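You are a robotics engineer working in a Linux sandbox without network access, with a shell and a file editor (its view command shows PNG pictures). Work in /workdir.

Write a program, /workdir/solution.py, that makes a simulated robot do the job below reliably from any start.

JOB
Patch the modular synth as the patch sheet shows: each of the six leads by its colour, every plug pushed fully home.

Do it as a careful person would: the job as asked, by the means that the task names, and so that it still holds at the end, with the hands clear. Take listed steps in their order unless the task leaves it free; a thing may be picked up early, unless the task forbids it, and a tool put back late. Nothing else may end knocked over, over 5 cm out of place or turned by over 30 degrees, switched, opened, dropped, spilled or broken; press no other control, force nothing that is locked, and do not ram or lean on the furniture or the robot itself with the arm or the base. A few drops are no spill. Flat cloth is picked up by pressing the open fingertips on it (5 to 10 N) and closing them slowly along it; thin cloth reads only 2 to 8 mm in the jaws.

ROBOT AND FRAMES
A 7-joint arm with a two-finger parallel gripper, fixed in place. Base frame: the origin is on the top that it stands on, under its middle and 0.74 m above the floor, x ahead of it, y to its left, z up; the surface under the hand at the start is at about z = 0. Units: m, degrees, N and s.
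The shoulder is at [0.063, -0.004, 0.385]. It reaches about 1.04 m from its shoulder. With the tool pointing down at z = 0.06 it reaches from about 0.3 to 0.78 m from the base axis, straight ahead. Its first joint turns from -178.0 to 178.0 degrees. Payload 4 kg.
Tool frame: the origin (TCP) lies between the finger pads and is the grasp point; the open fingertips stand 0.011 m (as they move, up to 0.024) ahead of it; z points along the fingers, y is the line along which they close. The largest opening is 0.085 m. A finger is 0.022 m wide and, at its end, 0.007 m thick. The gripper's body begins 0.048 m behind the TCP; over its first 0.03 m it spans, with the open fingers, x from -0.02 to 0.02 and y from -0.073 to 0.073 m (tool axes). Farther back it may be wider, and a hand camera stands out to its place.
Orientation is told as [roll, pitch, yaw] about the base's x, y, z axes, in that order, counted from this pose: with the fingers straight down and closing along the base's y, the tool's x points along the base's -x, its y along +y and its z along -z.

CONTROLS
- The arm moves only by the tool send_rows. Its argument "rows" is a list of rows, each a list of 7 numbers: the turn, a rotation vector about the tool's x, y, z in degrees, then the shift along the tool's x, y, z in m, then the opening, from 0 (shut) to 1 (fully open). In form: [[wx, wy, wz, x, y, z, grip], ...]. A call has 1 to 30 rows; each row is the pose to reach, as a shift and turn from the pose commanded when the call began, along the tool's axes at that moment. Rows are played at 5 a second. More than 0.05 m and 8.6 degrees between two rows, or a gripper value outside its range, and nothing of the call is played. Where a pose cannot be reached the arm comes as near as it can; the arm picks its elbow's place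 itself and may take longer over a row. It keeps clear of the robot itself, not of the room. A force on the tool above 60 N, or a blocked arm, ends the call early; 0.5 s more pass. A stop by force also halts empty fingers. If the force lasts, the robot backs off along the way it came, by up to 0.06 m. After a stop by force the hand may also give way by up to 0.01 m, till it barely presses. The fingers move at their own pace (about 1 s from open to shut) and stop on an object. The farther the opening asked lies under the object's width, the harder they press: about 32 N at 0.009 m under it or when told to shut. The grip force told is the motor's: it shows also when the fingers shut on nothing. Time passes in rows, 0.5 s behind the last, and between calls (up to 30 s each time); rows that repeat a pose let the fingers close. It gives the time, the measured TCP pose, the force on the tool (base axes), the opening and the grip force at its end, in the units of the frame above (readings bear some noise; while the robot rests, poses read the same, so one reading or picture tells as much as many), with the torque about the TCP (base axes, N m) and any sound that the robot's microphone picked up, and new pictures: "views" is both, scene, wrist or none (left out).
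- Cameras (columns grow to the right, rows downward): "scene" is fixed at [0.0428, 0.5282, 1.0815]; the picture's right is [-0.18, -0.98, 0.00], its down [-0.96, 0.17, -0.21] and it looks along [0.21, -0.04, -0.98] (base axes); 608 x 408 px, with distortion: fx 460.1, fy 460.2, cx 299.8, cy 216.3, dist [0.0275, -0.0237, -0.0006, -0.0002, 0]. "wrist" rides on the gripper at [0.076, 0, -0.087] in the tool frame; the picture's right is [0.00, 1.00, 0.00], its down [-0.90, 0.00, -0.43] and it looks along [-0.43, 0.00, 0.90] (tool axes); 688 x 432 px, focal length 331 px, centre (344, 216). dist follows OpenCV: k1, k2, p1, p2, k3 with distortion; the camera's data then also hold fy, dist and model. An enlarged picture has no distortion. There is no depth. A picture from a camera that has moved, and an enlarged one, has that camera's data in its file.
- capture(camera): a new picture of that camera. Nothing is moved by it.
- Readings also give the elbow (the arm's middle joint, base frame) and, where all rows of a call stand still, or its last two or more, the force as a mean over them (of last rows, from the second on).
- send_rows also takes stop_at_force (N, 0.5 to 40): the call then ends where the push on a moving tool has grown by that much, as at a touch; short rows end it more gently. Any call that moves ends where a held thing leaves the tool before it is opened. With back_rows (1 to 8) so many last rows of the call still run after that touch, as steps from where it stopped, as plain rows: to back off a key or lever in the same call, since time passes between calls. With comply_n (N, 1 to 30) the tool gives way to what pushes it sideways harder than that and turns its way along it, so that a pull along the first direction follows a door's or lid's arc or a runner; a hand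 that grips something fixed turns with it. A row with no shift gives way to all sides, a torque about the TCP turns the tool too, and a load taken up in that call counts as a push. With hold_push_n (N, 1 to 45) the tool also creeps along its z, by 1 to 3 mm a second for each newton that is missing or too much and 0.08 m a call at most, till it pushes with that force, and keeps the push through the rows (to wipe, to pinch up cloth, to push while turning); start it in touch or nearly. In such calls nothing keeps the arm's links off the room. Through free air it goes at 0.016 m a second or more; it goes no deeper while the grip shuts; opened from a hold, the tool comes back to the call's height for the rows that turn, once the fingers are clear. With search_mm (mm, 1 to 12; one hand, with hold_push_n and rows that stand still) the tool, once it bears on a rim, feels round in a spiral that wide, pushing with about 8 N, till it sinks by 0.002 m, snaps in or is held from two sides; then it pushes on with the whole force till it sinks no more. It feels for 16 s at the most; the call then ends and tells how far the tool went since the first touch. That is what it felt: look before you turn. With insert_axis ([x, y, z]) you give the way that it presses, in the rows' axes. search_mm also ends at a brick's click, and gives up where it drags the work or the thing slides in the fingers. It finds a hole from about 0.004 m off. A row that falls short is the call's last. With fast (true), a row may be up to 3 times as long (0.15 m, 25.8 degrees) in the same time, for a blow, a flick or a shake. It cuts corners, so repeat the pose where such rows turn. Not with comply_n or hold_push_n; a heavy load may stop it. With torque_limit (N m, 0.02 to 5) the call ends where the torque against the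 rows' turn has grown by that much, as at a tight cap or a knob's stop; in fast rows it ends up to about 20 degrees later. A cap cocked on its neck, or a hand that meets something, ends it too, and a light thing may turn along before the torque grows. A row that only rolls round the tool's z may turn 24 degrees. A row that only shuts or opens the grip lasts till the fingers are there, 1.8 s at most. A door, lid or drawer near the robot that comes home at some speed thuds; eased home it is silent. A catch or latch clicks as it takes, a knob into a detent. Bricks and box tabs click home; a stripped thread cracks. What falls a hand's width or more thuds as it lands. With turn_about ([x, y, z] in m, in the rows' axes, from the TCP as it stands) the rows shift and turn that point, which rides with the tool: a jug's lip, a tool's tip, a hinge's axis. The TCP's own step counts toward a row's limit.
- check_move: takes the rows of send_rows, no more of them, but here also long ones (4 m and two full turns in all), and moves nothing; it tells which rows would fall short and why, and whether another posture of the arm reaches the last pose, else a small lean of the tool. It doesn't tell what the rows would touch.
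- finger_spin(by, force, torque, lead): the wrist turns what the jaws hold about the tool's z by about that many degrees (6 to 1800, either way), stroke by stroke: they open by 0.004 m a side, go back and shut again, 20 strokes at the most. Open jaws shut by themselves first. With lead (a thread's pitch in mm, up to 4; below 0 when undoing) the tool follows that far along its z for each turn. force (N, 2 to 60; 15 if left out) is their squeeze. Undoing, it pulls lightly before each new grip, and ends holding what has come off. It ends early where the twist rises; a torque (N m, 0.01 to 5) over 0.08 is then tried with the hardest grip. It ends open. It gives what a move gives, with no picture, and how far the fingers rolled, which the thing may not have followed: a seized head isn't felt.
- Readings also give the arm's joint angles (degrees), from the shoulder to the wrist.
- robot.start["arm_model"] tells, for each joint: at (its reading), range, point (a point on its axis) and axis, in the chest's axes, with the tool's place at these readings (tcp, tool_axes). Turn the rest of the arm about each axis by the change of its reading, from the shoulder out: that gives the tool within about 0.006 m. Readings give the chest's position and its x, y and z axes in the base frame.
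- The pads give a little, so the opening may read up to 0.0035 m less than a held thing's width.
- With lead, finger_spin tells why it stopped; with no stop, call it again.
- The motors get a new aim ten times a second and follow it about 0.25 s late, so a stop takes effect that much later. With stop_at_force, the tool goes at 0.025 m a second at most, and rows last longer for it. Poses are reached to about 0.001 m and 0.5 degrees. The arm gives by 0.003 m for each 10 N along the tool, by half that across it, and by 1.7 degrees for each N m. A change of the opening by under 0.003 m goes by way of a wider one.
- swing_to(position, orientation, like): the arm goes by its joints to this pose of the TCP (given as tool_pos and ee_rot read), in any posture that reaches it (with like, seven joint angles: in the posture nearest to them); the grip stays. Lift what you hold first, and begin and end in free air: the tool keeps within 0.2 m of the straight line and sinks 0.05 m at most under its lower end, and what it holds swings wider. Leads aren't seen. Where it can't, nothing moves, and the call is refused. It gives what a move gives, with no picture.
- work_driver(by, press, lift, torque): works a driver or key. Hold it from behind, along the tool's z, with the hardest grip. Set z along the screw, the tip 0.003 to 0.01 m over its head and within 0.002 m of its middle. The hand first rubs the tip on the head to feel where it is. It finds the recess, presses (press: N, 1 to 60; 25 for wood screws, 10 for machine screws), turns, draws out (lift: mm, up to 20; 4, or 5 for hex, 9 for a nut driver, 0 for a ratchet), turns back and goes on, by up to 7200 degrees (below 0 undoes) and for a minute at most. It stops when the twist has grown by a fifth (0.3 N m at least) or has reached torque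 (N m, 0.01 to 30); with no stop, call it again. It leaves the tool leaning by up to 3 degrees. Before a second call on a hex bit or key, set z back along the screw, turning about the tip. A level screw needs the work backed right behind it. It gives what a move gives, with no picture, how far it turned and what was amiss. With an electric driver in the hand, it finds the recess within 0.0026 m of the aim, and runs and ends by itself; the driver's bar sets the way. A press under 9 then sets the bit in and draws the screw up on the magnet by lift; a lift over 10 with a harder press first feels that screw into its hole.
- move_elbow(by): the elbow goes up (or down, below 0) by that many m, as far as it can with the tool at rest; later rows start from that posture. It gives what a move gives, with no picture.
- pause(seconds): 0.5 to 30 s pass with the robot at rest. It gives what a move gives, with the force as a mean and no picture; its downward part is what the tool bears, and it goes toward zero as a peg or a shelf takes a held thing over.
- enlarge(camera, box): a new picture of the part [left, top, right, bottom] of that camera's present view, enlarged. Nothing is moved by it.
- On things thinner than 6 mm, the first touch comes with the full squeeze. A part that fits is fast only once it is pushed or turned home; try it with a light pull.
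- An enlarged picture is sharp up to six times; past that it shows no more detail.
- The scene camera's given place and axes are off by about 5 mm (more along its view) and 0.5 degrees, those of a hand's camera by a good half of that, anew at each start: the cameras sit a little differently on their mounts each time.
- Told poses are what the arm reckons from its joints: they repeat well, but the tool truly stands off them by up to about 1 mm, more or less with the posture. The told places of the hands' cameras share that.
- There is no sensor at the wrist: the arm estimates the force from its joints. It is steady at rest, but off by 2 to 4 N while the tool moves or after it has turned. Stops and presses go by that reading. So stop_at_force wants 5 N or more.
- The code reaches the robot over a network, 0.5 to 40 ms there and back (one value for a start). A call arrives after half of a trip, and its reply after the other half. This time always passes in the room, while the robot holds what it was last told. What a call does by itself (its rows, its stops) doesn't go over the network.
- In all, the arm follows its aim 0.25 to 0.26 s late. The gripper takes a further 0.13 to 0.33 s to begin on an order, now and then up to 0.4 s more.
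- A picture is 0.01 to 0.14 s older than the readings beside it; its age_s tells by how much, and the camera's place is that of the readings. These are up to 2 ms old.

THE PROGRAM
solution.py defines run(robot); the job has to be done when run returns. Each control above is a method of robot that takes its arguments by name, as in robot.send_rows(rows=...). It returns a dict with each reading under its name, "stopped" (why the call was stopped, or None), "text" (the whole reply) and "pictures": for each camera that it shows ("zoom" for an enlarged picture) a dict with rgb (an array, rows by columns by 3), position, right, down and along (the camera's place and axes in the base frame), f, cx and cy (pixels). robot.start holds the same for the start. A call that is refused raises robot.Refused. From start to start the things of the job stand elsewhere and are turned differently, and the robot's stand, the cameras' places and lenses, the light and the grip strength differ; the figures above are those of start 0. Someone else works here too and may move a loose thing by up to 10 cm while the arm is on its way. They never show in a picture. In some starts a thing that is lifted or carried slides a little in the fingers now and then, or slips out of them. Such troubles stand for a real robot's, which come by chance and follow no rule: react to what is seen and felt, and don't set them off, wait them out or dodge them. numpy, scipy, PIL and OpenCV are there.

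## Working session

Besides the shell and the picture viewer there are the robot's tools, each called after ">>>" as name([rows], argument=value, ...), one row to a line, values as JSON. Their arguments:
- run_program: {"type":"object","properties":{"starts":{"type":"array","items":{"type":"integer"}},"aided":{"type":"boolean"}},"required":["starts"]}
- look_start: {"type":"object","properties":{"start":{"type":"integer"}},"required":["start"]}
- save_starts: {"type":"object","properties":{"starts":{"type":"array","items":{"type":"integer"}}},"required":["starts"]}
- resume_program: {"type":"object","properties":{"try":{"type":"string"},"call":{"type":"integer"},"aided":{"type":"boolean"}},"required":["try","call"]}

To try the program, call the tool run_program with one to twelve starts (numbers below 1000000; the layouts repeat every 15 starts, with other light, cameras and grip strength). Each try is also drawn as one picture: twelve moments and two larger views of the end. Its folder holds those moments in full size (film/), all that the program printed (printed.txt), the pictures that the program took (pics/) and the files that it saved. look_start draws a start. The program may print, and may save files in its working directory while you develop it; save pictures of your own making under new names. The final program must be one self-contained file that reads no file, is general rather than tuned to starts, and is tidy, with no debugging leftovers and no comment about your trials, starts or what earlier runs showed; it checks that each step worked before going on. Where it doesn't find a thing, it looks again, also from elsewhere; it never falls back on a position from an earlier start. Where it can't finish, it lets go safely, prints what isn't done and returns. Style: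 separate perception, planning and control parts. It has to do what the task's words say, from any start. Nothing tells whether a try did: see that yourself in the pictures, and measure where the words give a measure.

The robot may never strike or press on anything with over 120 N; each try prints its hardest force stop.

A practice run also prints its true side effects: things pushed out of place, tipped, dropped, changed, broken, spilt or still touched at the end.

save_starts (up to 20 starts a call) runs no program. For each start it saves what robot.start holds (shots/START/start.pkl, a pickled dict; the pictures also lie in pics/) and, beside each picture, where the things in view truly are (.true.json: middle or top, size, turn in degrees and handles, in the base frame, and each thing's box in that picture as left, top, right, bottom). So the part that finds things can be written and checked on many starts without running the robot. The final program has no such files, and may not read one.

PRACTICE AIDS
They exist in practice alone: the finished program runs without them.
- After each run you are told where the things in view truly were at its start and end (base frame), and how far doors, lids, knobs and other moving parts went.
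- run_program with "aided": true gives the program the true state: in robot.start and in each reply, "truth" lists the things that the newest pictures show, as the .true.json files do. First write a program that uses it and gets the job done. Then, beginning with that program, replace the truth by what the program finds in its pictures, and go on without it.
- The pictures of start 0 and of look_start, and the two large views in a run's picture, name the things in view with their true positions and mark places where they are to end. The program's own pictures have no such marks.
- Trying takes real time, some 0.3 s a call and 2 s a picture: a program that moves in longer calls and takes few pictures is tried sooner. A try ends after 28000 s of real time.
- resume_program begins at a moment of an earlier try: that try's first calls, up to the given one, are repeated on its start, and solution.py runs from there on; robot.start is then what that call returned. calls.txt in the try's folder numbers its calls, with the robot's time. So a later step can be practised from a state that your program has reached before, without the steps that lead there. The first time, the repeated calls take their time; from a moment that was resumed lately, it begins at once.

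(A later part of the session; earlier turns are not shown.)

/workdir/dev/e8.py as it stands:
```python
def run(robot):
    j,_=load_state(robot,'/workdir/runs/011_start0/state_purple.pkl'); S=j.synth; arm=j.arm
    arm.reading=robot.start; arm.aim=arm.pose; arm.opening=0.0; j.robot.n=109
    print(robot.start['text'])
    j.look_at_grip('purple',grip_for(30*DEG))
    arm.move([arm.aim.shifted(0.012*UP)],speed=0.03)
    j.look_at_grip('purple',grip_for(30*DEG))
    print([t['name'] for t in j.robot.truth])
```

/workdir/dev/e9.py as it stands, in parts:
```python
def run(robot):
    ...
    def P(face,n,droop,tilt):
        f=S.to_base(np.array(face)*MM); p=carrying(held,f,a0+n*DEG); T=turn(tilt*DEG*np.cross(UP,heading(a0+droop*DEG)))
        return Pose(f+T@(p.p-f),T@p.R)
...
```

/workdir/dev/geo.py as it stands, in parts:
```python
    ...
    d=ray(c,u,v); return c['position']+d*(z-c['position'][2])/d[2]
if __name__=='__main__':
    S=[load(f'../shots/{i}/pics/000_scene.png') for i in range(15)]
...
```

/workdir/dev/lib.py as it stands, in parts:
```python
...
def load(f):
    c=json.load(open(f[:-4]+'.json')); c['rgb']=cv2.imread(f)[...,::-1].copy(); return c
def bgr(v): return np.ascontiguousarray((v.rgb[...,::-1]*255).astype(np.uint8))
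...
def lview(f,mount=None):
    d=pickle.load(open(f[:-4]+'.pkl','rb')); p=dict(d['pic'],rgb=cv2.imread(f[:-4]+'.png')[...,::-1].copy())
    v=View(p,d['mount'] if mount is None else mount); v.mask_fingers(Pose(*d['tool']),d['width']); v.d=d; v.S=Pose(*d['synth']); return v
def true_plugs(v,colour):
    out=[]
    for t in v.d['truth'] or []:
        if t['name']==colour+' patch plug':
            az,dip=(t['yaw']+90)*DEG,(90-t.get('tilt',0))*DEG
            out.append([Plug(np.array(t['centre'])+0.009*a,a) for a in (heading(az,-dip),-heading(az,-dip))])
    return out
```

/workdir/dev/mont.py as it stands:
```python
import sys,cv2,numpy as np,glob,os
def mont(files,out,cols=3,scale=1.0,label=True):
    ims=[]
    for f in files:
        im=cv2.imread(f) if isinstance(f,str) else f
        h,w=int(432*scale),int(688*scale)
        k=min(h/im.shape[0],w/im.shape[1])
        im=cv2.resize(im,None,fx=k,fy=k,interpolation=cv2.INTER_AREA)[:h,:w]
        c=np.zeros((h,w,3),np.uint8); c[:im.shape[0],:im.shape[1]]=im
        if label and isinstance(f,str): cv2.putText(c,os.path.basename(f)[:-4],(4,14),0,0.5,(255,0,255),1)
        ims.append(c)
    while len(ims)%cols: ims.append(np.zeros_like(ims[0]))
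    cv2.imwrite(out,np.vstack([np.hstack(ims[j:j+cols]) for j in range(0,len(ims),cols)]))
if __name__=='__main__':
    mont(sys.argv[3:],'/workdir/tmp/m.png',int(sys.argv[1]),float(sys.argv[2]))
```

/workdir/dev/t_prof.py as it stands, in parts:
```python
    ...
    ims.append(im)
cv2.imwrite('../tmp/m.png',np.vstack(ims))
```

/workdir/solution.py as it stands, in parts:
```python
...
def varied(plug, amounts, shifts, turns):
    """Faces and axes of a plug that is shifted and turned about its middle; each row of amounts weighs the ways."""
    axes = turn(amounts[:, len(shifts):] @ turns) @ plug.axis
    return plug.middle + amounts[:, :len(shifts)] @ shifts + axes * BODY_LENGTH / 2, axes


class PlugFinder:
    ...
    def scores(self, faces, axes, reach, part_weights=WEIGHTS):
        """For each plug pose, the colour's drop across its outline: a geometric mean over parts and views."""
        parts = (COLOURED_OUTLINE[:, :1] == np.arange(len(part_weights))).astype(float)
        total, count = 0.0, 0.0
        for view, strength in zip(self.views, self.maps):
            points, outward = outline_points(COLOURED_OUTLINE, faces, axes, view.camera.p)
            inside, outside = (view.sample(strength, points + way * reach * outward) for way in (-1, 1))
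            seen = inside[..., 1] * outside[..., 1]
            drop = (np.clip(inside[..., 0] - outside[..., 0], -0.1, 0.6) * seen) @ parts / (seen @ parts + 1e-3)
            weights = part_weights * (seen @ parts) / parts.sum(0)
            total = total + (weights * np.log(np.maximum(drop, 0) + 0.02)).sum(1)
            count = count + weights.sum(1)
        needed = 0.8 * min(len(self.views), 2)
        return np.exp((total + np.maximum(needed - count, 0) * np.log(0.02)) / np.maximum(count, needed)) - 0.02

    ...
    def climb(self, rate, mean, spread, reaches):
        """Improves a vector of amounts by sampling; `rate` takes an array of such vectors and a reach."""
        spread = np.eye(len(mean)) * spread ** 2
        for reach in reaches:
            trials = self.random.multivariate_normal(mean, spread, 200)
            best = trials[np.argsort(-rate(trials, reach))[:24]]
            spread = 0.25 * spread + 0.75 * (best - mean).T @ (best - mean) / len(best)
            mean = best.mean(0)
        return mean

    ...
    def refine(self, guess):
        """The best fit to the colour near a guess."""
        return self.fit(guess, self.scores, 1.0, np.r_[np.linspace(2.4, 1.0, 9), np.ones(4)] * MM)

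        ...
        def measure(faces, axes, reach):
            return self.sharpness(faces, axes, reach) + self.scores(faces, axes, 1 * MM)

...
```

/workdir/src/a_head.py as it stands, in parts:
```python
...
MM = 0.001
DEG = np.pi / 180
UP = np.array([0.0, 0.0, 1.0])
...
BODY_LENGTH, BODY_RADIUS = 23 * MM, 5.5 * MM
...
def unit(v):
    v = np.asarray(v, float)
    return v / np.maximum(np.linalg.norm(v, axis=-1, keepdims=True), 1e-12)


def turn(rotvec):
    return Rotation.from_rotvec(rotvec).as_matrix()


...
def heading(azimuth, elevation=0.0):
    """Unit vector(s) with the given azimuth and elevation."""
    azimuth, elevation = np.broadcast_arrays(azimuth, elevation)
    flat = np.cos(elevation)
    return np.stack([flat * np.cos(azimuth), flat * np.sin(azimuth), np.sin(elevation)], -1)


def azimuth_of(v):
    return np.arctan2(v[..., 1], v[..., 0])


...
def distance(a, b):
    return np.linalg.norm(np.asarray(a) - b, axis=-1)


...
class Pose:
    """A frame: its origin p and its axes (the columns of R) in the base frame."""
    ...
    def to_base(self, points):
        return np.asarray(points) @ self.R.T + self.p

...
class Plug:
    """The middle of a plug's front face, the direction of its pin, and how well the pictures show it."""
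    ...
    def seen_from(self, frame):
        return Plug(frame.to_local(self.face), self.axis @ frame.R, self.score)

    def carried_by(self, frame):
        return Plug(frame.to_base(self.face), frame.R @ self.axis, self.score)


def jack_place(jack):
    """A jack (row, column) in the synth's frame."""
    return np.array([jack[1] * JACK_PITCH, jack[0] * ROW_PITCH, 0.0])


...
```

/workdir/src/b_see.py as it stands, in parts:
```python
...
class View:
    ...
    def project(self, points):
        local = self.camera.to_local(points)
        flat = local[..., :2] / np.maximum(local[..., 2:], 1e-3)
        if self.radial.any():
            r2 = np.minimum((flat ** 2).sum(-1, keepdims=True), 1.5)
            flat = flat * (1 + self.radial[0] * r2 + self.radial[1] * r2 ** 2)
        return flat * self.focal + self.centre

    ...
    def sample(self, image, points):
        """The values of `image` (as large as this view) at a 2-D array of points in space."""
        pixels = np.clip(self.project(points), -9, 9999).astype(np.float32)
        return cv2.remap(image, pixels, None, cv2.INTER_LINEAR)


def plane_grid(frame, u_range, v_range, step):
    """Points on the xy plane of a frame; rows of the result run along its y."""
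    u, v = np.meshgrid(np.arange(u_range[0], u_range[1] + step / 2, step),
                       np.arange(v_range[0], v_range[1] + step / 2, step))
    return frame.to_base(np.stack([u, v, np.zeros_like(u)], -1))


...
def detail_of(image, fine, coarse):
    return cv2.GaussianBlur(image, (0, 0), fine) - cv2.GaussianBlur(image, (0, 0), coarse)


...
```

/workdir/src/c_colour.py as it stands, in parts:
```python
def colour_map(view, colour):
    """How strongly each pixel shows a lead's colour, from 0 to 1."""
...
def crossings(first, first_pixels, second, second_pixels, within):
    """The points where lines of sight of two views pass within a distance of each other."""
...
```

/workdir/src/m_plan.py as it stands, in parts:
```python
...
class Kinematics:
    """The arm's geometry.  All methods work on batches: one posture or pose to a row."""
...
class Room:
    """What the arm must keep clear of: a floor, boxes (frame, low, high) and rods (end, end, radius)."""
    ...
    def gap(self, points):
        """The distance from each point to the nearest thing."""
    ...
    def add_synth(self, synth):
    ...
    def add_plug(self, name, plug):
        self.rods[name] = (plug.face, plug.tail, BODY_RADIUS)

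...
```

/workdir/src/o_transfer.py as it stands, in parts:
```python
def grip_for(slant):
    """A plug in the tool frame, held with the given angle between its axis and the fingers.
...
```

View /workdir/tmp/m.png

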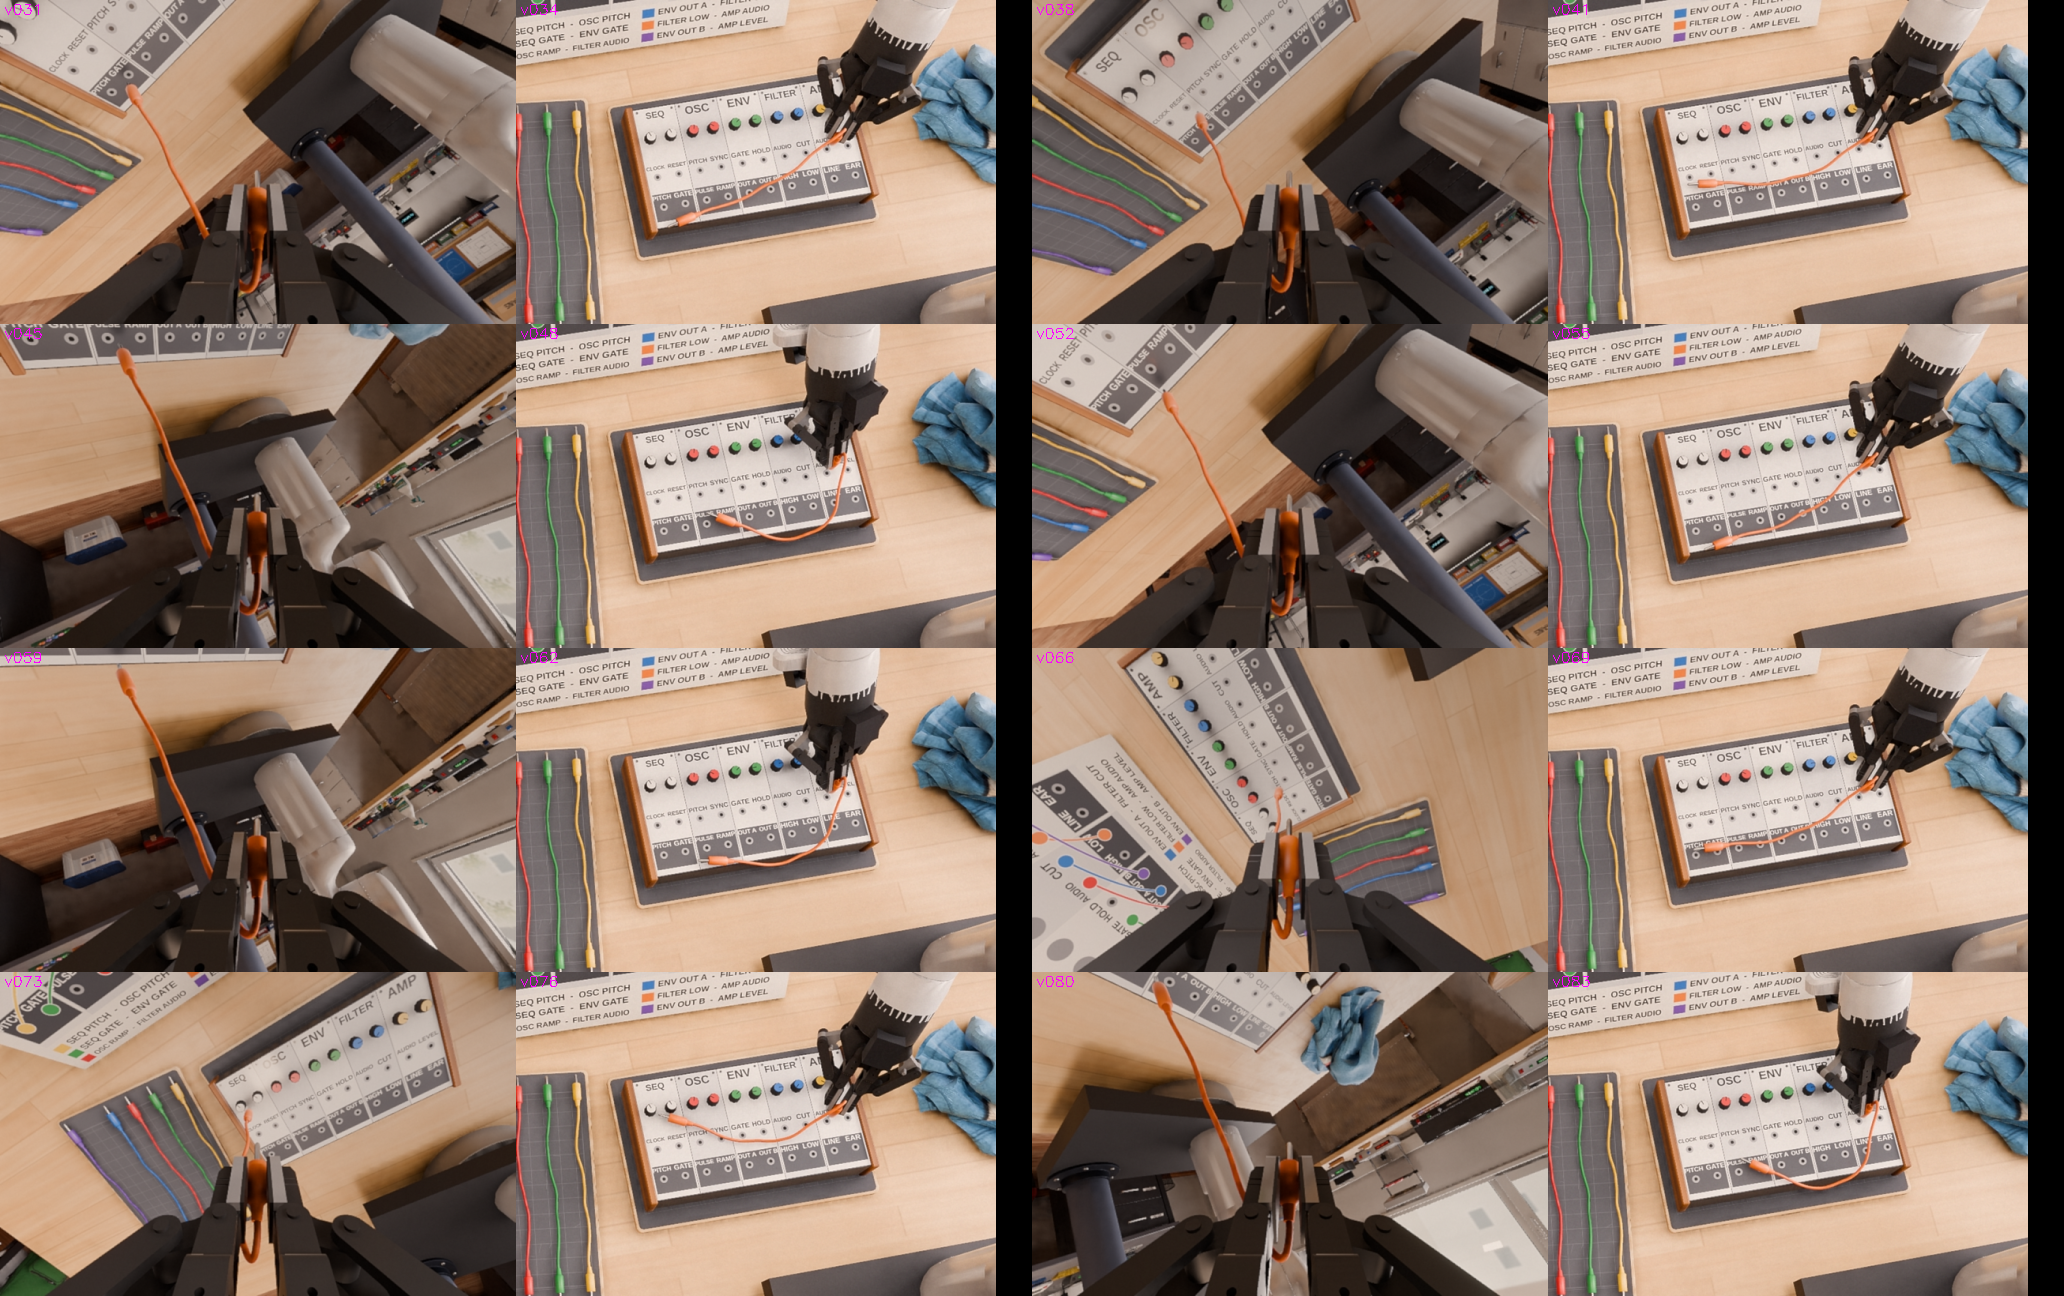

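```bash
cd /workdir; cat > src/d_plug.py <<'EOF'
def outline_part(part, along, radius, angle=0.0, forward=0.0):
    """Mirrored pairs of points on a plug's outline, given in mm and degrees.

    The angle goes round the axis from the side to the front; `forward` is the share of the outward direction
    that lies along the axis.
    """
    part, along, radius, angle, forward = np.broadcast_arrays(part, np.atleast_1d(along), radius, angle, forward)
    return np.vstack([np.column_stack([part + (part == 0) * mirrored, along * MM, radius * MM,
                                       np.abs(180 * mirrored - angle) * DEG if mirrored else angle * DEG, forward])
                      for mirrored in (0, 1)])


# Parts: 0 and 1 the body's sides, 2 its face, 3 its shoulders, 4 the sleeve, 5 the sleeve's end, 6 the pin.
COLOURED_OUTLINE = np.vstack([
    outline_part(0, [-2.5, -7, -11.5, -16, -20.5], 5.5), outline_part(2, -0.1, 5.4, [45, 62], 1.0),
    outline_part(3, -23.3, 4.6, -15, -0.7), outline_part(4, [-28, -31], [3.15, 2.8])])
WHOLE_OUTLINE = np.vstack([
    COLOURED_OUTLINE, outline_part(2, -0.1, 5.4, 30, 1.0), outline_part(5, [-31.8, -33.4], [2.7, 1.8]),
    outline_part(5, -32.2, 2.65, [-32, 70], -1.0), outline_part(6, [6, 11], 1.7), outline_part(6, 13.3, 1.2, 0, 0.5),
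    outline_part(6, 14, 0.5, 80, 1.0)])
HELD_OUTLINE = WHOLE_OUTLINE[WHOLE_OUTLINE[:, 0] >= 2]


def outline_points(table, faces, axes, eye):
    """Where the outline points of plugs lie as seen from `eye`, and the directions across and along the outline."""
    _, along, radius, angle, forward = table.T
    sight = unit(faces - eye)
    side = unit(np.cross(axes, sight))
    front = np.cross(side, axes) * -np.sign((sight * axes).sum(-1, keepdims=True))
    offsets = np.column_stack([along, radius * np.cos(angle), radius * np.sin(angle)]) @ np.stack([axes, side, front], 1)
    sideways = np.sqrt(1 - forward ** 2) * np.sign(np.cos(angle))
    flat = np.stack([side, np.cross(sight, side)], 1)
    return faces[:, None] + offsets, np.column_stack([sideways, forward]) @ flat, np.column_stack([-forward, sideways]) @ flat


def varied(plug, amounts, shifts=np.eye(3) * 3 * MM, turns=np.eye(3) * 12 * DEG):
    """Faces and axes of a plug that is shifted and turned about its middle; each row of amounts weighs the ways."""
    axes = turn(amounts[:, len(shifts):] @ turns) @ plug.axis
    return plug.middle + amounts[:, :len(shifts)] @ shifts + axes * BODY_LENGTH / 2, axes


class PlugFinder:
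    """Finds the plugs of one colour by laying a plug's outline over the edges in several views."""

    WEIGHTS = np.array([0.27, 0.27, 0.2, 0.1, 0.16])
    HELD_WEIGHTS = np.array([0.0, 0.0, 0.8, 0.0, 0.2])

    def __init__(self, views, colour):
        self.views = views
        self.maps = [np.dstack([colour_map(view, colour), view.visible]) for view in views]
        self.shades = [np.dstack([cv2.GaussianBlur(np.sqrt(view.rgb), (0, 0), 0.8), view.visible]) for view in views]
        self.random = np.random.default_rng(0)

    def colour_drop(self, faces, axes, reach, part_weights=WEIGHTS):
        """For each plug pose, the colour's drop across its outline: a geometric mean over parts and views."""
        parts = (COLOURED_OUTLINE[:, :1] == np.arange(len(part_weights))).astype(np.float32)
        total, count = 0.0, 0.0
        for view, strength in zip(self.views, self.maps):
            points, outward, _ = outline_points(COLOURED_OUTLINE, faces, axes, view.camera.p)
            inside, outside = (view.sample(strength, points + way * reach * outward) for way in (-1, 1))
            seen = inside[..., 1] * outside[..., 1]
            drop = (np.clip(inside[..., 0] - outside[..., 0], -0.1, 0.4) * seen) @ parts / (seen @ parts + 1e-3)
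            broadside = np.linalg.norm(np.cross(axes, unit(faces - view.camera.p)), axis=1, keepdims=True)
            weights = part_weights * (seen @ parts) / parts.sum(0)
            total = total + (weights * np.log(np.maximum(drop, 0) * np.minimum(broadside / 0.7, 1) + 0.02)).sum(1)
            count = count + weights.sum(1)
        needed = 0.8 * min(len(self.views), 2)
        return np.exp((total + np.maximum(needed - count, 0) * np.log(0.02)) / np.maximum(count, needed)) - 0.02

    def edge_share(self, faces, axes, reach, table=WHOLE_OUTLINE):
        """For each plug pose, the share of its outline along which the pictures have an edge."""
        total, count = 0.0, 0.0
        for view, shades in zip(self.views, self.shades):
            points, *directions = outline_points(table, faces, axes, view.camera.p)
            step = max(reach, distance(faces[0], view.camera.p) / view.focal[0])
            a, b, c, d = (view.sample(shades, points + way * step * direction) for direction in directions for way in (-1, 1))
            across, along, seen = distance(a[..., :3], b[..., :3]), distance(c[..., :3], d[..., :3]), a[..., 3] * b[..., 3]
            total = total + (np.maximum(across - along, 0) / (across + along + 0.04) * seen).mean(1)
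            count = count + seen.mean(1)
        return total / np.maximum(count, 0.8 * min(len(self.views), 2))

    def likeness(self, faces, axes, reach):
        return self.edge_share(faces, axes, reach) * (np.maximum(self.colour_drop(faces, axes, 1.2 * MM), 0) / 0.4) ** 0.4

    def climb(self, rate, mean, spread, reaches):
        """Improves a vector of amounts by sampling; `rate` takes an array of such vectors and a reach."""
        spread = np.eye(len(mean)) * spread ** 2
        for reach in reaches:
            trials = self.random.multivariate_normal(mean, spread, 160)
            best = trials[np.argsort(-rate(trials, reach))[:20]]
            spread = 0.25 * spread + 0.75 * (best - mean).T @ (best - mean) / len(best)
            mean = best.mean(0)
        return mean

    def fit(self, guess, measure, spread, reaches):
        amounts = self.climb(lambda trials, reach: measure(*varied(guess, trials), reach), np.zeros(6), spread, reaches)
        faces, axes = varied(guess, amounts[None])
        return Plug(faces[0], axes[0], float(measure(faces, axes, reaches[-1])[0]))

    def refine(self, guess):
        """The best fit to the colour near a guess."""
        return self.fit(guess, self.colour_drop, 0.8, np.linspace(2.2, 0.9, 9) * MM)

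    def polish(self, plug):
        """Fits a refined plug to the very edges."""
        return self.fit(plug, self.likeness, 0.45, np.maximum(np.linspace(0.8, 0.0, 14), 0.25) * MM)

    def in_hand(self, guess, jaw_axis):
        """The plug between the jaws.  One view hardly shows its distance, so that stays as guessed."""
        above = unit(np.cross(jaw_axis, guess.axis))
        ways = np.array([guess.axis * 4, jaw_axis * 0.8]) * MM, np.array([above * 5, jaw_axis * 8]) * DEG

        def rate(trials, reach):
            faces, axes = varied(guess, trials, *ways)
            colour = np.maximum(self.colour_drop(faces, axes, 0.8 * MM, self.HELD_WEIGHTS), 0) + 0.01
            return self.edge_share(faces, axes, reach, HELD_OUTLINE) * (colour / 0.4) ** 0.25 - 0.004 * (trials ** 2).sum(1)

        trials = self.random.normal(size=(20000, 4)) * 1.2
        starts = trials[np.argsort(-rate(trials, 0.4 * MM))[:8]]
        ends = np.array([self.climb(rate, start, 0.3, np.linspace(0.4, 0.2, 8) * MM) for start in starts])
        scores = rate(ends, 0.2 * MM)
        faces, axes = varied(guess, ends[[np.argmax(scores)]], *ways)
        return Plug(faces[0], axes[0], float(scores.max()))

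    def lumps(self, centre, half, heights, is_free):
        """Free points where all views that see them show a lump of the colour as thick as a plug, the best first."""
        step, layers, grids = 2 * MM, [], []
        for z in heights:
            grids.append(plane_grid(Pose(np.r_[centre[:2], z], np.eye(3)), (-half, half), (-half, half), step))
            tops = np.array([view.sample(strength, grids[-1]) for view, strength in zip(self.views, self.maps)])
            thick = [cv2.morphologyEx(top[..., 0].copy(), cv2.MORPH_OPEN, np.ones((3, 3))) for top in tops]
            lumpy, seen = np.array([detail_of(top, 1.5, 4.0) for top in thick]), tops[..., 1] > 0.5
            layers.append(np.where(seen, lumpy, 1.0).min(0) * (seen.sum(0) >= min(len(self.views), 2)))
        layers, grids = np.array(layers), np.array(grids)
        peaks = (layers > 0.02) & (layers == [cv2.dilate(layer, np.ones((5, 5))) for layer in layers])
        points = grids[peaks][np.argsort(-layers[peaks])]
        found = []
        for point in points[is_free(points)]:
            if len(found) < 30 and (not found or distance(found, point).min() > 7 * MM):
                found.append(point)
        return found

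    def search(self, centre, half, is_free, heights=np.arange(6, 110, 4) * MM):
        """The plugs in a square round `centre`, the clearest first; `is_free` tells at which points one can be."""
        guesses = []
        for point in self.lumps(centre, half, heights, is_free):
            for dips in ((-10, 15), (-30, 90)):
                axes = heading(self.random.uniform(0, 2 * np.pi, 400), -self.random.uniform(*dips, 400) * DEG)
                faces = point + self.random.uniform(4, 19, (400, 1)) * MM * axes + self.random.normal(0, 1.2 * MM, (400, 3))
                scores = self.colour_drop(faces, axes, 2.6 * MM)
                guesses.append(Plug(faces[np.argmax(scores)], axes[np.argmax(scores)], scores.max()))
        fits = [self.refine(guess) for guess in clearest(guesses)[:12]]
        fits += [self.refine(Plug(fit.point(-BODY_LENGTH), -fit.axis)) for fit in clearest(fits)[:4]]
        fits = [self.polish(fit) for fit in clearest(fits)[:8]]
        plugs = []
        for fit in clearest(fits):
            if is_free(fit.point(np.array([-4, -12, -20]) * MM)).all() and all(
                    distance(fit.middle, plug.middle) > 15 * MM for plug in plugs):
                plugs.append(fit)
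        return plugs


def clearest(plugs):
    return sorted(plugs, key=lambda plug: -plug.score)


EOF
cat > dev/t_find.py <<'EOF'
"""offline test of search on logged view groups: t_find.py KIND run..."""
from lib import *
from multiprocessing import Pool
cv2.setNumThreads(1)
KIN=Kinematics(pickle.load(open('../shots/0/start.pkl','rb')))
def desc(p,S):
    l=p.seen_from(S); return f"c{(l.point(-.009)*1000).round().astype(int)} az{azimuth_of(l.axis)/DEG%360:.0f} dip{-np.arcsin(l.axis[2])/DEG:.0f} s{p.score:.2f}"
def groups(run,kind,n):
    fs=[f for f in sorted(glob.glob(f'../runs/{run}/v*.pkl')) if kind in pickle.load(open(f,'rb'))['stack']]
    return [fs[k:k+n] for k in range(0,len(fs)-n+1,n)]
def one(fs):
    vs=[lview(f) for f in fs]; v=vs[0]; c=v.d['colour']; S=v.S
    room=Room(KIN); room.add_synth(S); room.floor=0
    for j in v.d['seated']: room.add_plug(j,Plug(S.to_base(jack_place(j)),-UP))
    centre=crossings(vs[0],np.array([[344,216.]]),vs[1],np.array([[344,216.]]),1)[0]
    t0=time.time(); F=PlugFinder(vs,c); P=F.search(centre,0.04 if sys.argv[1]=='look_at_plug' else 0.11,lambda p:room.gap(p)>0)
    T=[p for pair in true_plugs(v,c) for p in pair]; e=''
    if T and P:
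        t=min(T,key=lambda t:distance(t.face,P[0].face)); e=f"ERR {((P[0].point(-.009)-t.point(-.009))@S.R*1000).round(1)} {np.degrees(np.arccos(min(1,t.axis@P[0].axis))):.1f}"
    return f"{fs[0][8:-4]} {c} {e} | "+' '.join([desc(p,S) for p in P[:1]]+[f'{p.score:.2f}' for p in P[1:3]])+f' {time.time()-t0:.1f}s'
if __name__=='__main__':
    G=[g for r in sys.argv[2:] for g in groups(r,sys.argv[1],int(os.environ.get('N',2)))]
    for l in Pool(2).imap(one,G): print(l)
EOF
cat > dev/t_hand.py <<'EOF'
from lib import *
from multiprocessing import Pool
cv2.setNumThreads(1)
def one(f):
    v=lview(f); c=v.d['colour']; tool=Pose(*v.d['tool'])
    g=(Plug(*v.d['held']) if v.d.get('held') else grip_for(30*DEG)).carried_by(tool)
    t0=time.time(); q=PlugFinder([v],c).in_hand(g,tool.R[:,1])
    def d(p):
        l=p.seen_from(tool); return f"tip{(l.point(.014)*1000).round(1)} pitch{np.arctan2(l.axis[0],l.axis[2])/DEG:.1f} yaw{np.arcsin(l.axis[1])/DEG:.1f}"
    T=[]
    for t in v.d['truth'] or []:
        if t['name']==c+' patch plug':
            for k in (0,180):
                for sg in (1,-1):
                    a=sg*heading((t['yaw']+90+k)*DEG,-(90-t.get('tilt',0))*DEG); T.append(Plug(np.array(t['centre'])+.009*a,a))
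    e=''
    if T:
        t=min(T,key=lambda p:distance(p.face,g.face)+.02*distance(p.axis,q.axis)); dt=q.point(.014)-t.point(.014)
        e=f"TRUE {d(t)} err ax{dt@t.axis*1000:.1f} y{dt@tool.R[:,1]*1000:.1f} up{dt@np.cross(tool.R[:,1],t.axis)*1000:.1f}"
    im=bgr(v); P=v.project(outline_points(HELD_OUTLINE,q.face[None],q.axis[None],v.camera.p)[0][0])
    c0=v.project(q.point(-.009)).astype(int); im=cv2.resize(cv2.getRectSubPix(im,(101,351),tuple(map(float,c0))),None,fx=2,fy=2,interpolation=cv2.INTER_CUBIC)
    for x in P: cv2.circle(im,tuple(((x-c0+[50,175])*2+.5).round().astype(int).tolist()),2,(0,255,0),-1)
    cv2.putText(im,f[8:-4].replace('_start','s'),(2,695),0,0.6,(255,255,255),1)
    return f"{f[8:-4]} {c} {d(q)} s{q.score:.2f} {e}",im
if __name__=='__main__':
    fs=[]
    for r in sys.argv[1:]:
        if ':' in r: fs+=[f"../runs/{r.split(':')[0]}/v{int(k):03d}.pkl" for k in r.split(':')[1].split(',')]
        else: fs+=[f for f in sorted(glob.glob(f'../runs/{r}/v*.pkl')) if 'look_at_grip' in pickle.load(open(f,'rb'))['stack']]
    R=Pool(2).map(one,fs)
    for l,_ in R: print(l)
    ims=[im for _,im in R][:24]; n=min(12,len(ims)); ims+=[ims[0]*0]*(-len(ims)%n)
    cv2.imwrite('../tmp/m.png',np.vstack([np.hstack(ims[k:k+n]) for k in range(0,len(ims),n)]))
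EOF
cd dev; export OMP_NUM_THREADS=1; python t_find.py locate 011_start0 011_start1; python t_find.py find 009_start0 008_start0; python t_find.py look_at_plug 011_start0 011_start1 010_start0 009_start0;  python t_hand.py 011_start0 011_start1 012_start0 009_start0:26,29 008_start0:26,29 010_start0:27,40,66
```

```text
011_start0/v036 orange ERR [0.6 1.2 0.1] 6.4 | c[74  5  6] az133 dip-6 s0.41 0.6s
011_start0/v042 orange ERR [ 1.1  0.1 -0.9] 4.1 | c[74  4  5] az134 dip-4 s0.41 0.6s
011_start0/v091 purple  | c[118  57   8] az100 dip18 s0.41 0.5s
011_start1/v036 orange  |  0.6s
011_start1/v052 orange ERR [0.1 1.3 0.5] 2.2 | c[ 31 -18   5] az170 dip-2 s0.39 0.6s
011_start1/v058 orange ERR [ 0.5  1.3 -0.4] 2.4 | c[ 32 -18   4] az169 dip-2 s0.41 0.6s
011_start1/v064 orange ERR [ 0.3  0.9 -1.2] 4.0 | c[ 32 -18   3] az171 dip4 s0.44 0.6s
011_start1/v070 orange ERR [ 0.4  1.5 -0.3] 2.3 | c[ 32 -18   4] az169 dip-2 s0.41 0.6s
009_start0/v035 orange ERR [0.8 0.9 1.8] 3.7 | c[14 20  7] az167 dip3 s0.39 0.6s
008_start0/v035 orange ERR [0.9 0.3 0.3] 3.4 | c[77 40  6] az121 dip-3 s0.34 0.6s
008_start0/v052 orange ERR [-0.1  0.1  1.1] 9.2 | c[64  8  6] az188 dip9 s0.36 0.6s
011_start0/v020 orange ERR [0.9 1.7 0.1] 0.8 | c[-240  172  -41] az84 dip0 s0.45 0.6s
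011_start0/v047 orange ERR [-0.1  0.4 -1. ] 3.6 | c[73  4  5] az138 dip-3 s0.52 0.6s
011_start0/v057 orange ERR [-2.5  0.6 -1.9] 1.2 | c[71  5  4] az135 dip-1 s0.57 0.6s
011_start0/v075 purple  | c[-280  176  -40] az83 dip0 s0.38 0.5s
011_start0/v098 purple  | c[120  58   7] az100 dip16 s0.44 0.5s
011_start1/v020 orange ERR [-0.1  0.9  1.4] 1.2 | c[-294  159  -41] az93 dip1 s0.38 0.6s
011_start1/v042 orange ERR [1.4 0.7 0.4] 1.8 | c[ 33 -18   5] az170 dip-2 s0.53 0.6s
010_start0/v019 orange ERR [0.5 0.1 0.8] 0.9 | c[-241  171  -41] az84 dip-1 s0.49 0.6s
010_start0/v032 blue ERR [0.1 0.4 0.5] 0.6 | c[-201  166  -41] az84 dip-0 s0.44 0.6s
010_start0/v045 red ERR [ 1.9 90.   6.1] 112.0 | c[-161  251  -36] az197 dip-19 s0.18 0.13 0.6s
010_start0/v058 green ERR [0.9 0.8 0.2] 0.3 | c[-122  157  -41] az83 dip-0 s0.42 0.5s
009_start0/v019 orange ERR [ 0.7 -0.2  1.2] 0.2 | c[-241  170  -40] az84 dip0 s0.49 0.6s
009_start0/v040 orange ERR [ 0.6  0.6 -1.4] 0.7 | c[14 20  4] az166 dip0 s0.48 0.6s
011_start0/v027 orange tip[ 8.8  0.5 46.6] pitch30.7 yaw0.4 s0.36 TRUE tip[ 8.4 -0.6 45.3] pitch30.7 yaw0.1 err ax1.3 y1.1 up-0.4
011_start0/v030 orange tip[ 8.5  0.5 45.4] pitch31.6 yaw1.3 s0.32 TRUE tip[ 8.2  0.9 44.7] pitch30.9 yaw1.3 err ax0.7 y-0.4 up-0.1
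011_start0/v064 orange tip[10.5  5.  56.2] pitch23.2 yaw8.2 s0.28 TRUE tip[11.5  8.  53.2] pitch29.4 yaw12.6 err ax1.4 y-3.0 up-2.3
011_start0/v066 orange tip[12.1  7.2 53.8] pitch29.1 yaw11.9 s0.39 TRUE tip[11.8  7.  53.4] pitch30.1 yaw12.1 err ax0.6 y0.2 up0.1
011_start0/v082 purple tip[ 8.7  0.4 47.7] pitch29.4 yaw0.2 s0.37 
011_start0/v085 purple tip[ 8.5  0.2 46.6] pitch30.3 yaw-0.8 s0.31 
011_start0/v105 purple tip[13.2  1.  47.2] pitch38.7 yaw1.3 s0.47 
011_start0/v107 purple tip[ 7.8  1.4 49.2] pitch26.0 yaw1.6 s0.33 
011_start1/v027 orange tip[ 8.7  0.  47. ] pitch30.0 yaw0.6 s0.37 TRUE tip[ 6.9  0.2 46.9] pitch29.2 yaw0.2 err ax1.0 y-0.1 up1.4
011_start1/v030 orange tip[ 7.7 -0.1 46.4] pitch29.0 yaw0.3 s0.30 TRUE tip[ 7.5  0.1 47.2] pitch29.1 yaw-0.0 err ax-0.6 y-0.3 up0.6
012_start0/v110 purple tip[17.3  0.9 40.3] pitch55.1 yaw2.6 s0.35 
012_start0/v112 purple tip[ 6.5  1.  48.6] pitch24.0 yaw0.5 s0.30 
009_start0/v026 orange tip[ 9.9  0.3 47.6] pitch31.8 yaw0.4 s0.40 TRUE tip[10.4 -0.2 46.8] pitch33.1 yaw0.7 err ax0.4 y0.5 up-0.9
009_start0/v029 orange tip[ 9.7  0.4 46.6] pitch32.5 yaw0.4 s0.34 TRUE tip[10.5 -0.2 46.8] pitch34.1 yaw-1.0 err ax-0.7 y0.6 up-0.6
008_start0/v026 orange tip[ 8.  -0.  45.1] pitch30.9 yaw0.2 s0.38 TRUE tip[ 7.3 -0.6 44.4] pitch30.6 yaw0.7 err ax1.0 y0.6 up0.2
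008_start0/v029 orange tip[ 7.1  0.4 45.1] pitch29.2 yaw0.4 s0.37 TRUE tip[ 7.   0.8 45.5] pitch27.6 yaw0.3 err ax-0.2 y-0.3 up0.3
010_start0/v027 orange tip[ 9.3  1.1 49.2] pitch28.8 yaw1.8 s0.40 TRUE tip[ 8.6  0.2 48.8] pitch29.0 yaw1.6 err ax0.7 y1.0 up0.3
010_start0/v040 blue tip[ 4.8 -3.4 52.1] pitch16.7 yaw-4.9 s0.39 TRUE tip[ 9.8 -3.  48.6] pitch30.0 yaw-5.6 err ax0.6 y-0.4 up-6.1
010_start0/v066 green tip[ 4.6 -3.2 51.9] pitch16.4 yaw-4.9 s0.35 TRUE tip[ 9.6 -3.4 48.8] pitch29.8 yaw-5.3 err ax0.2 y0.2 up-5.9
```

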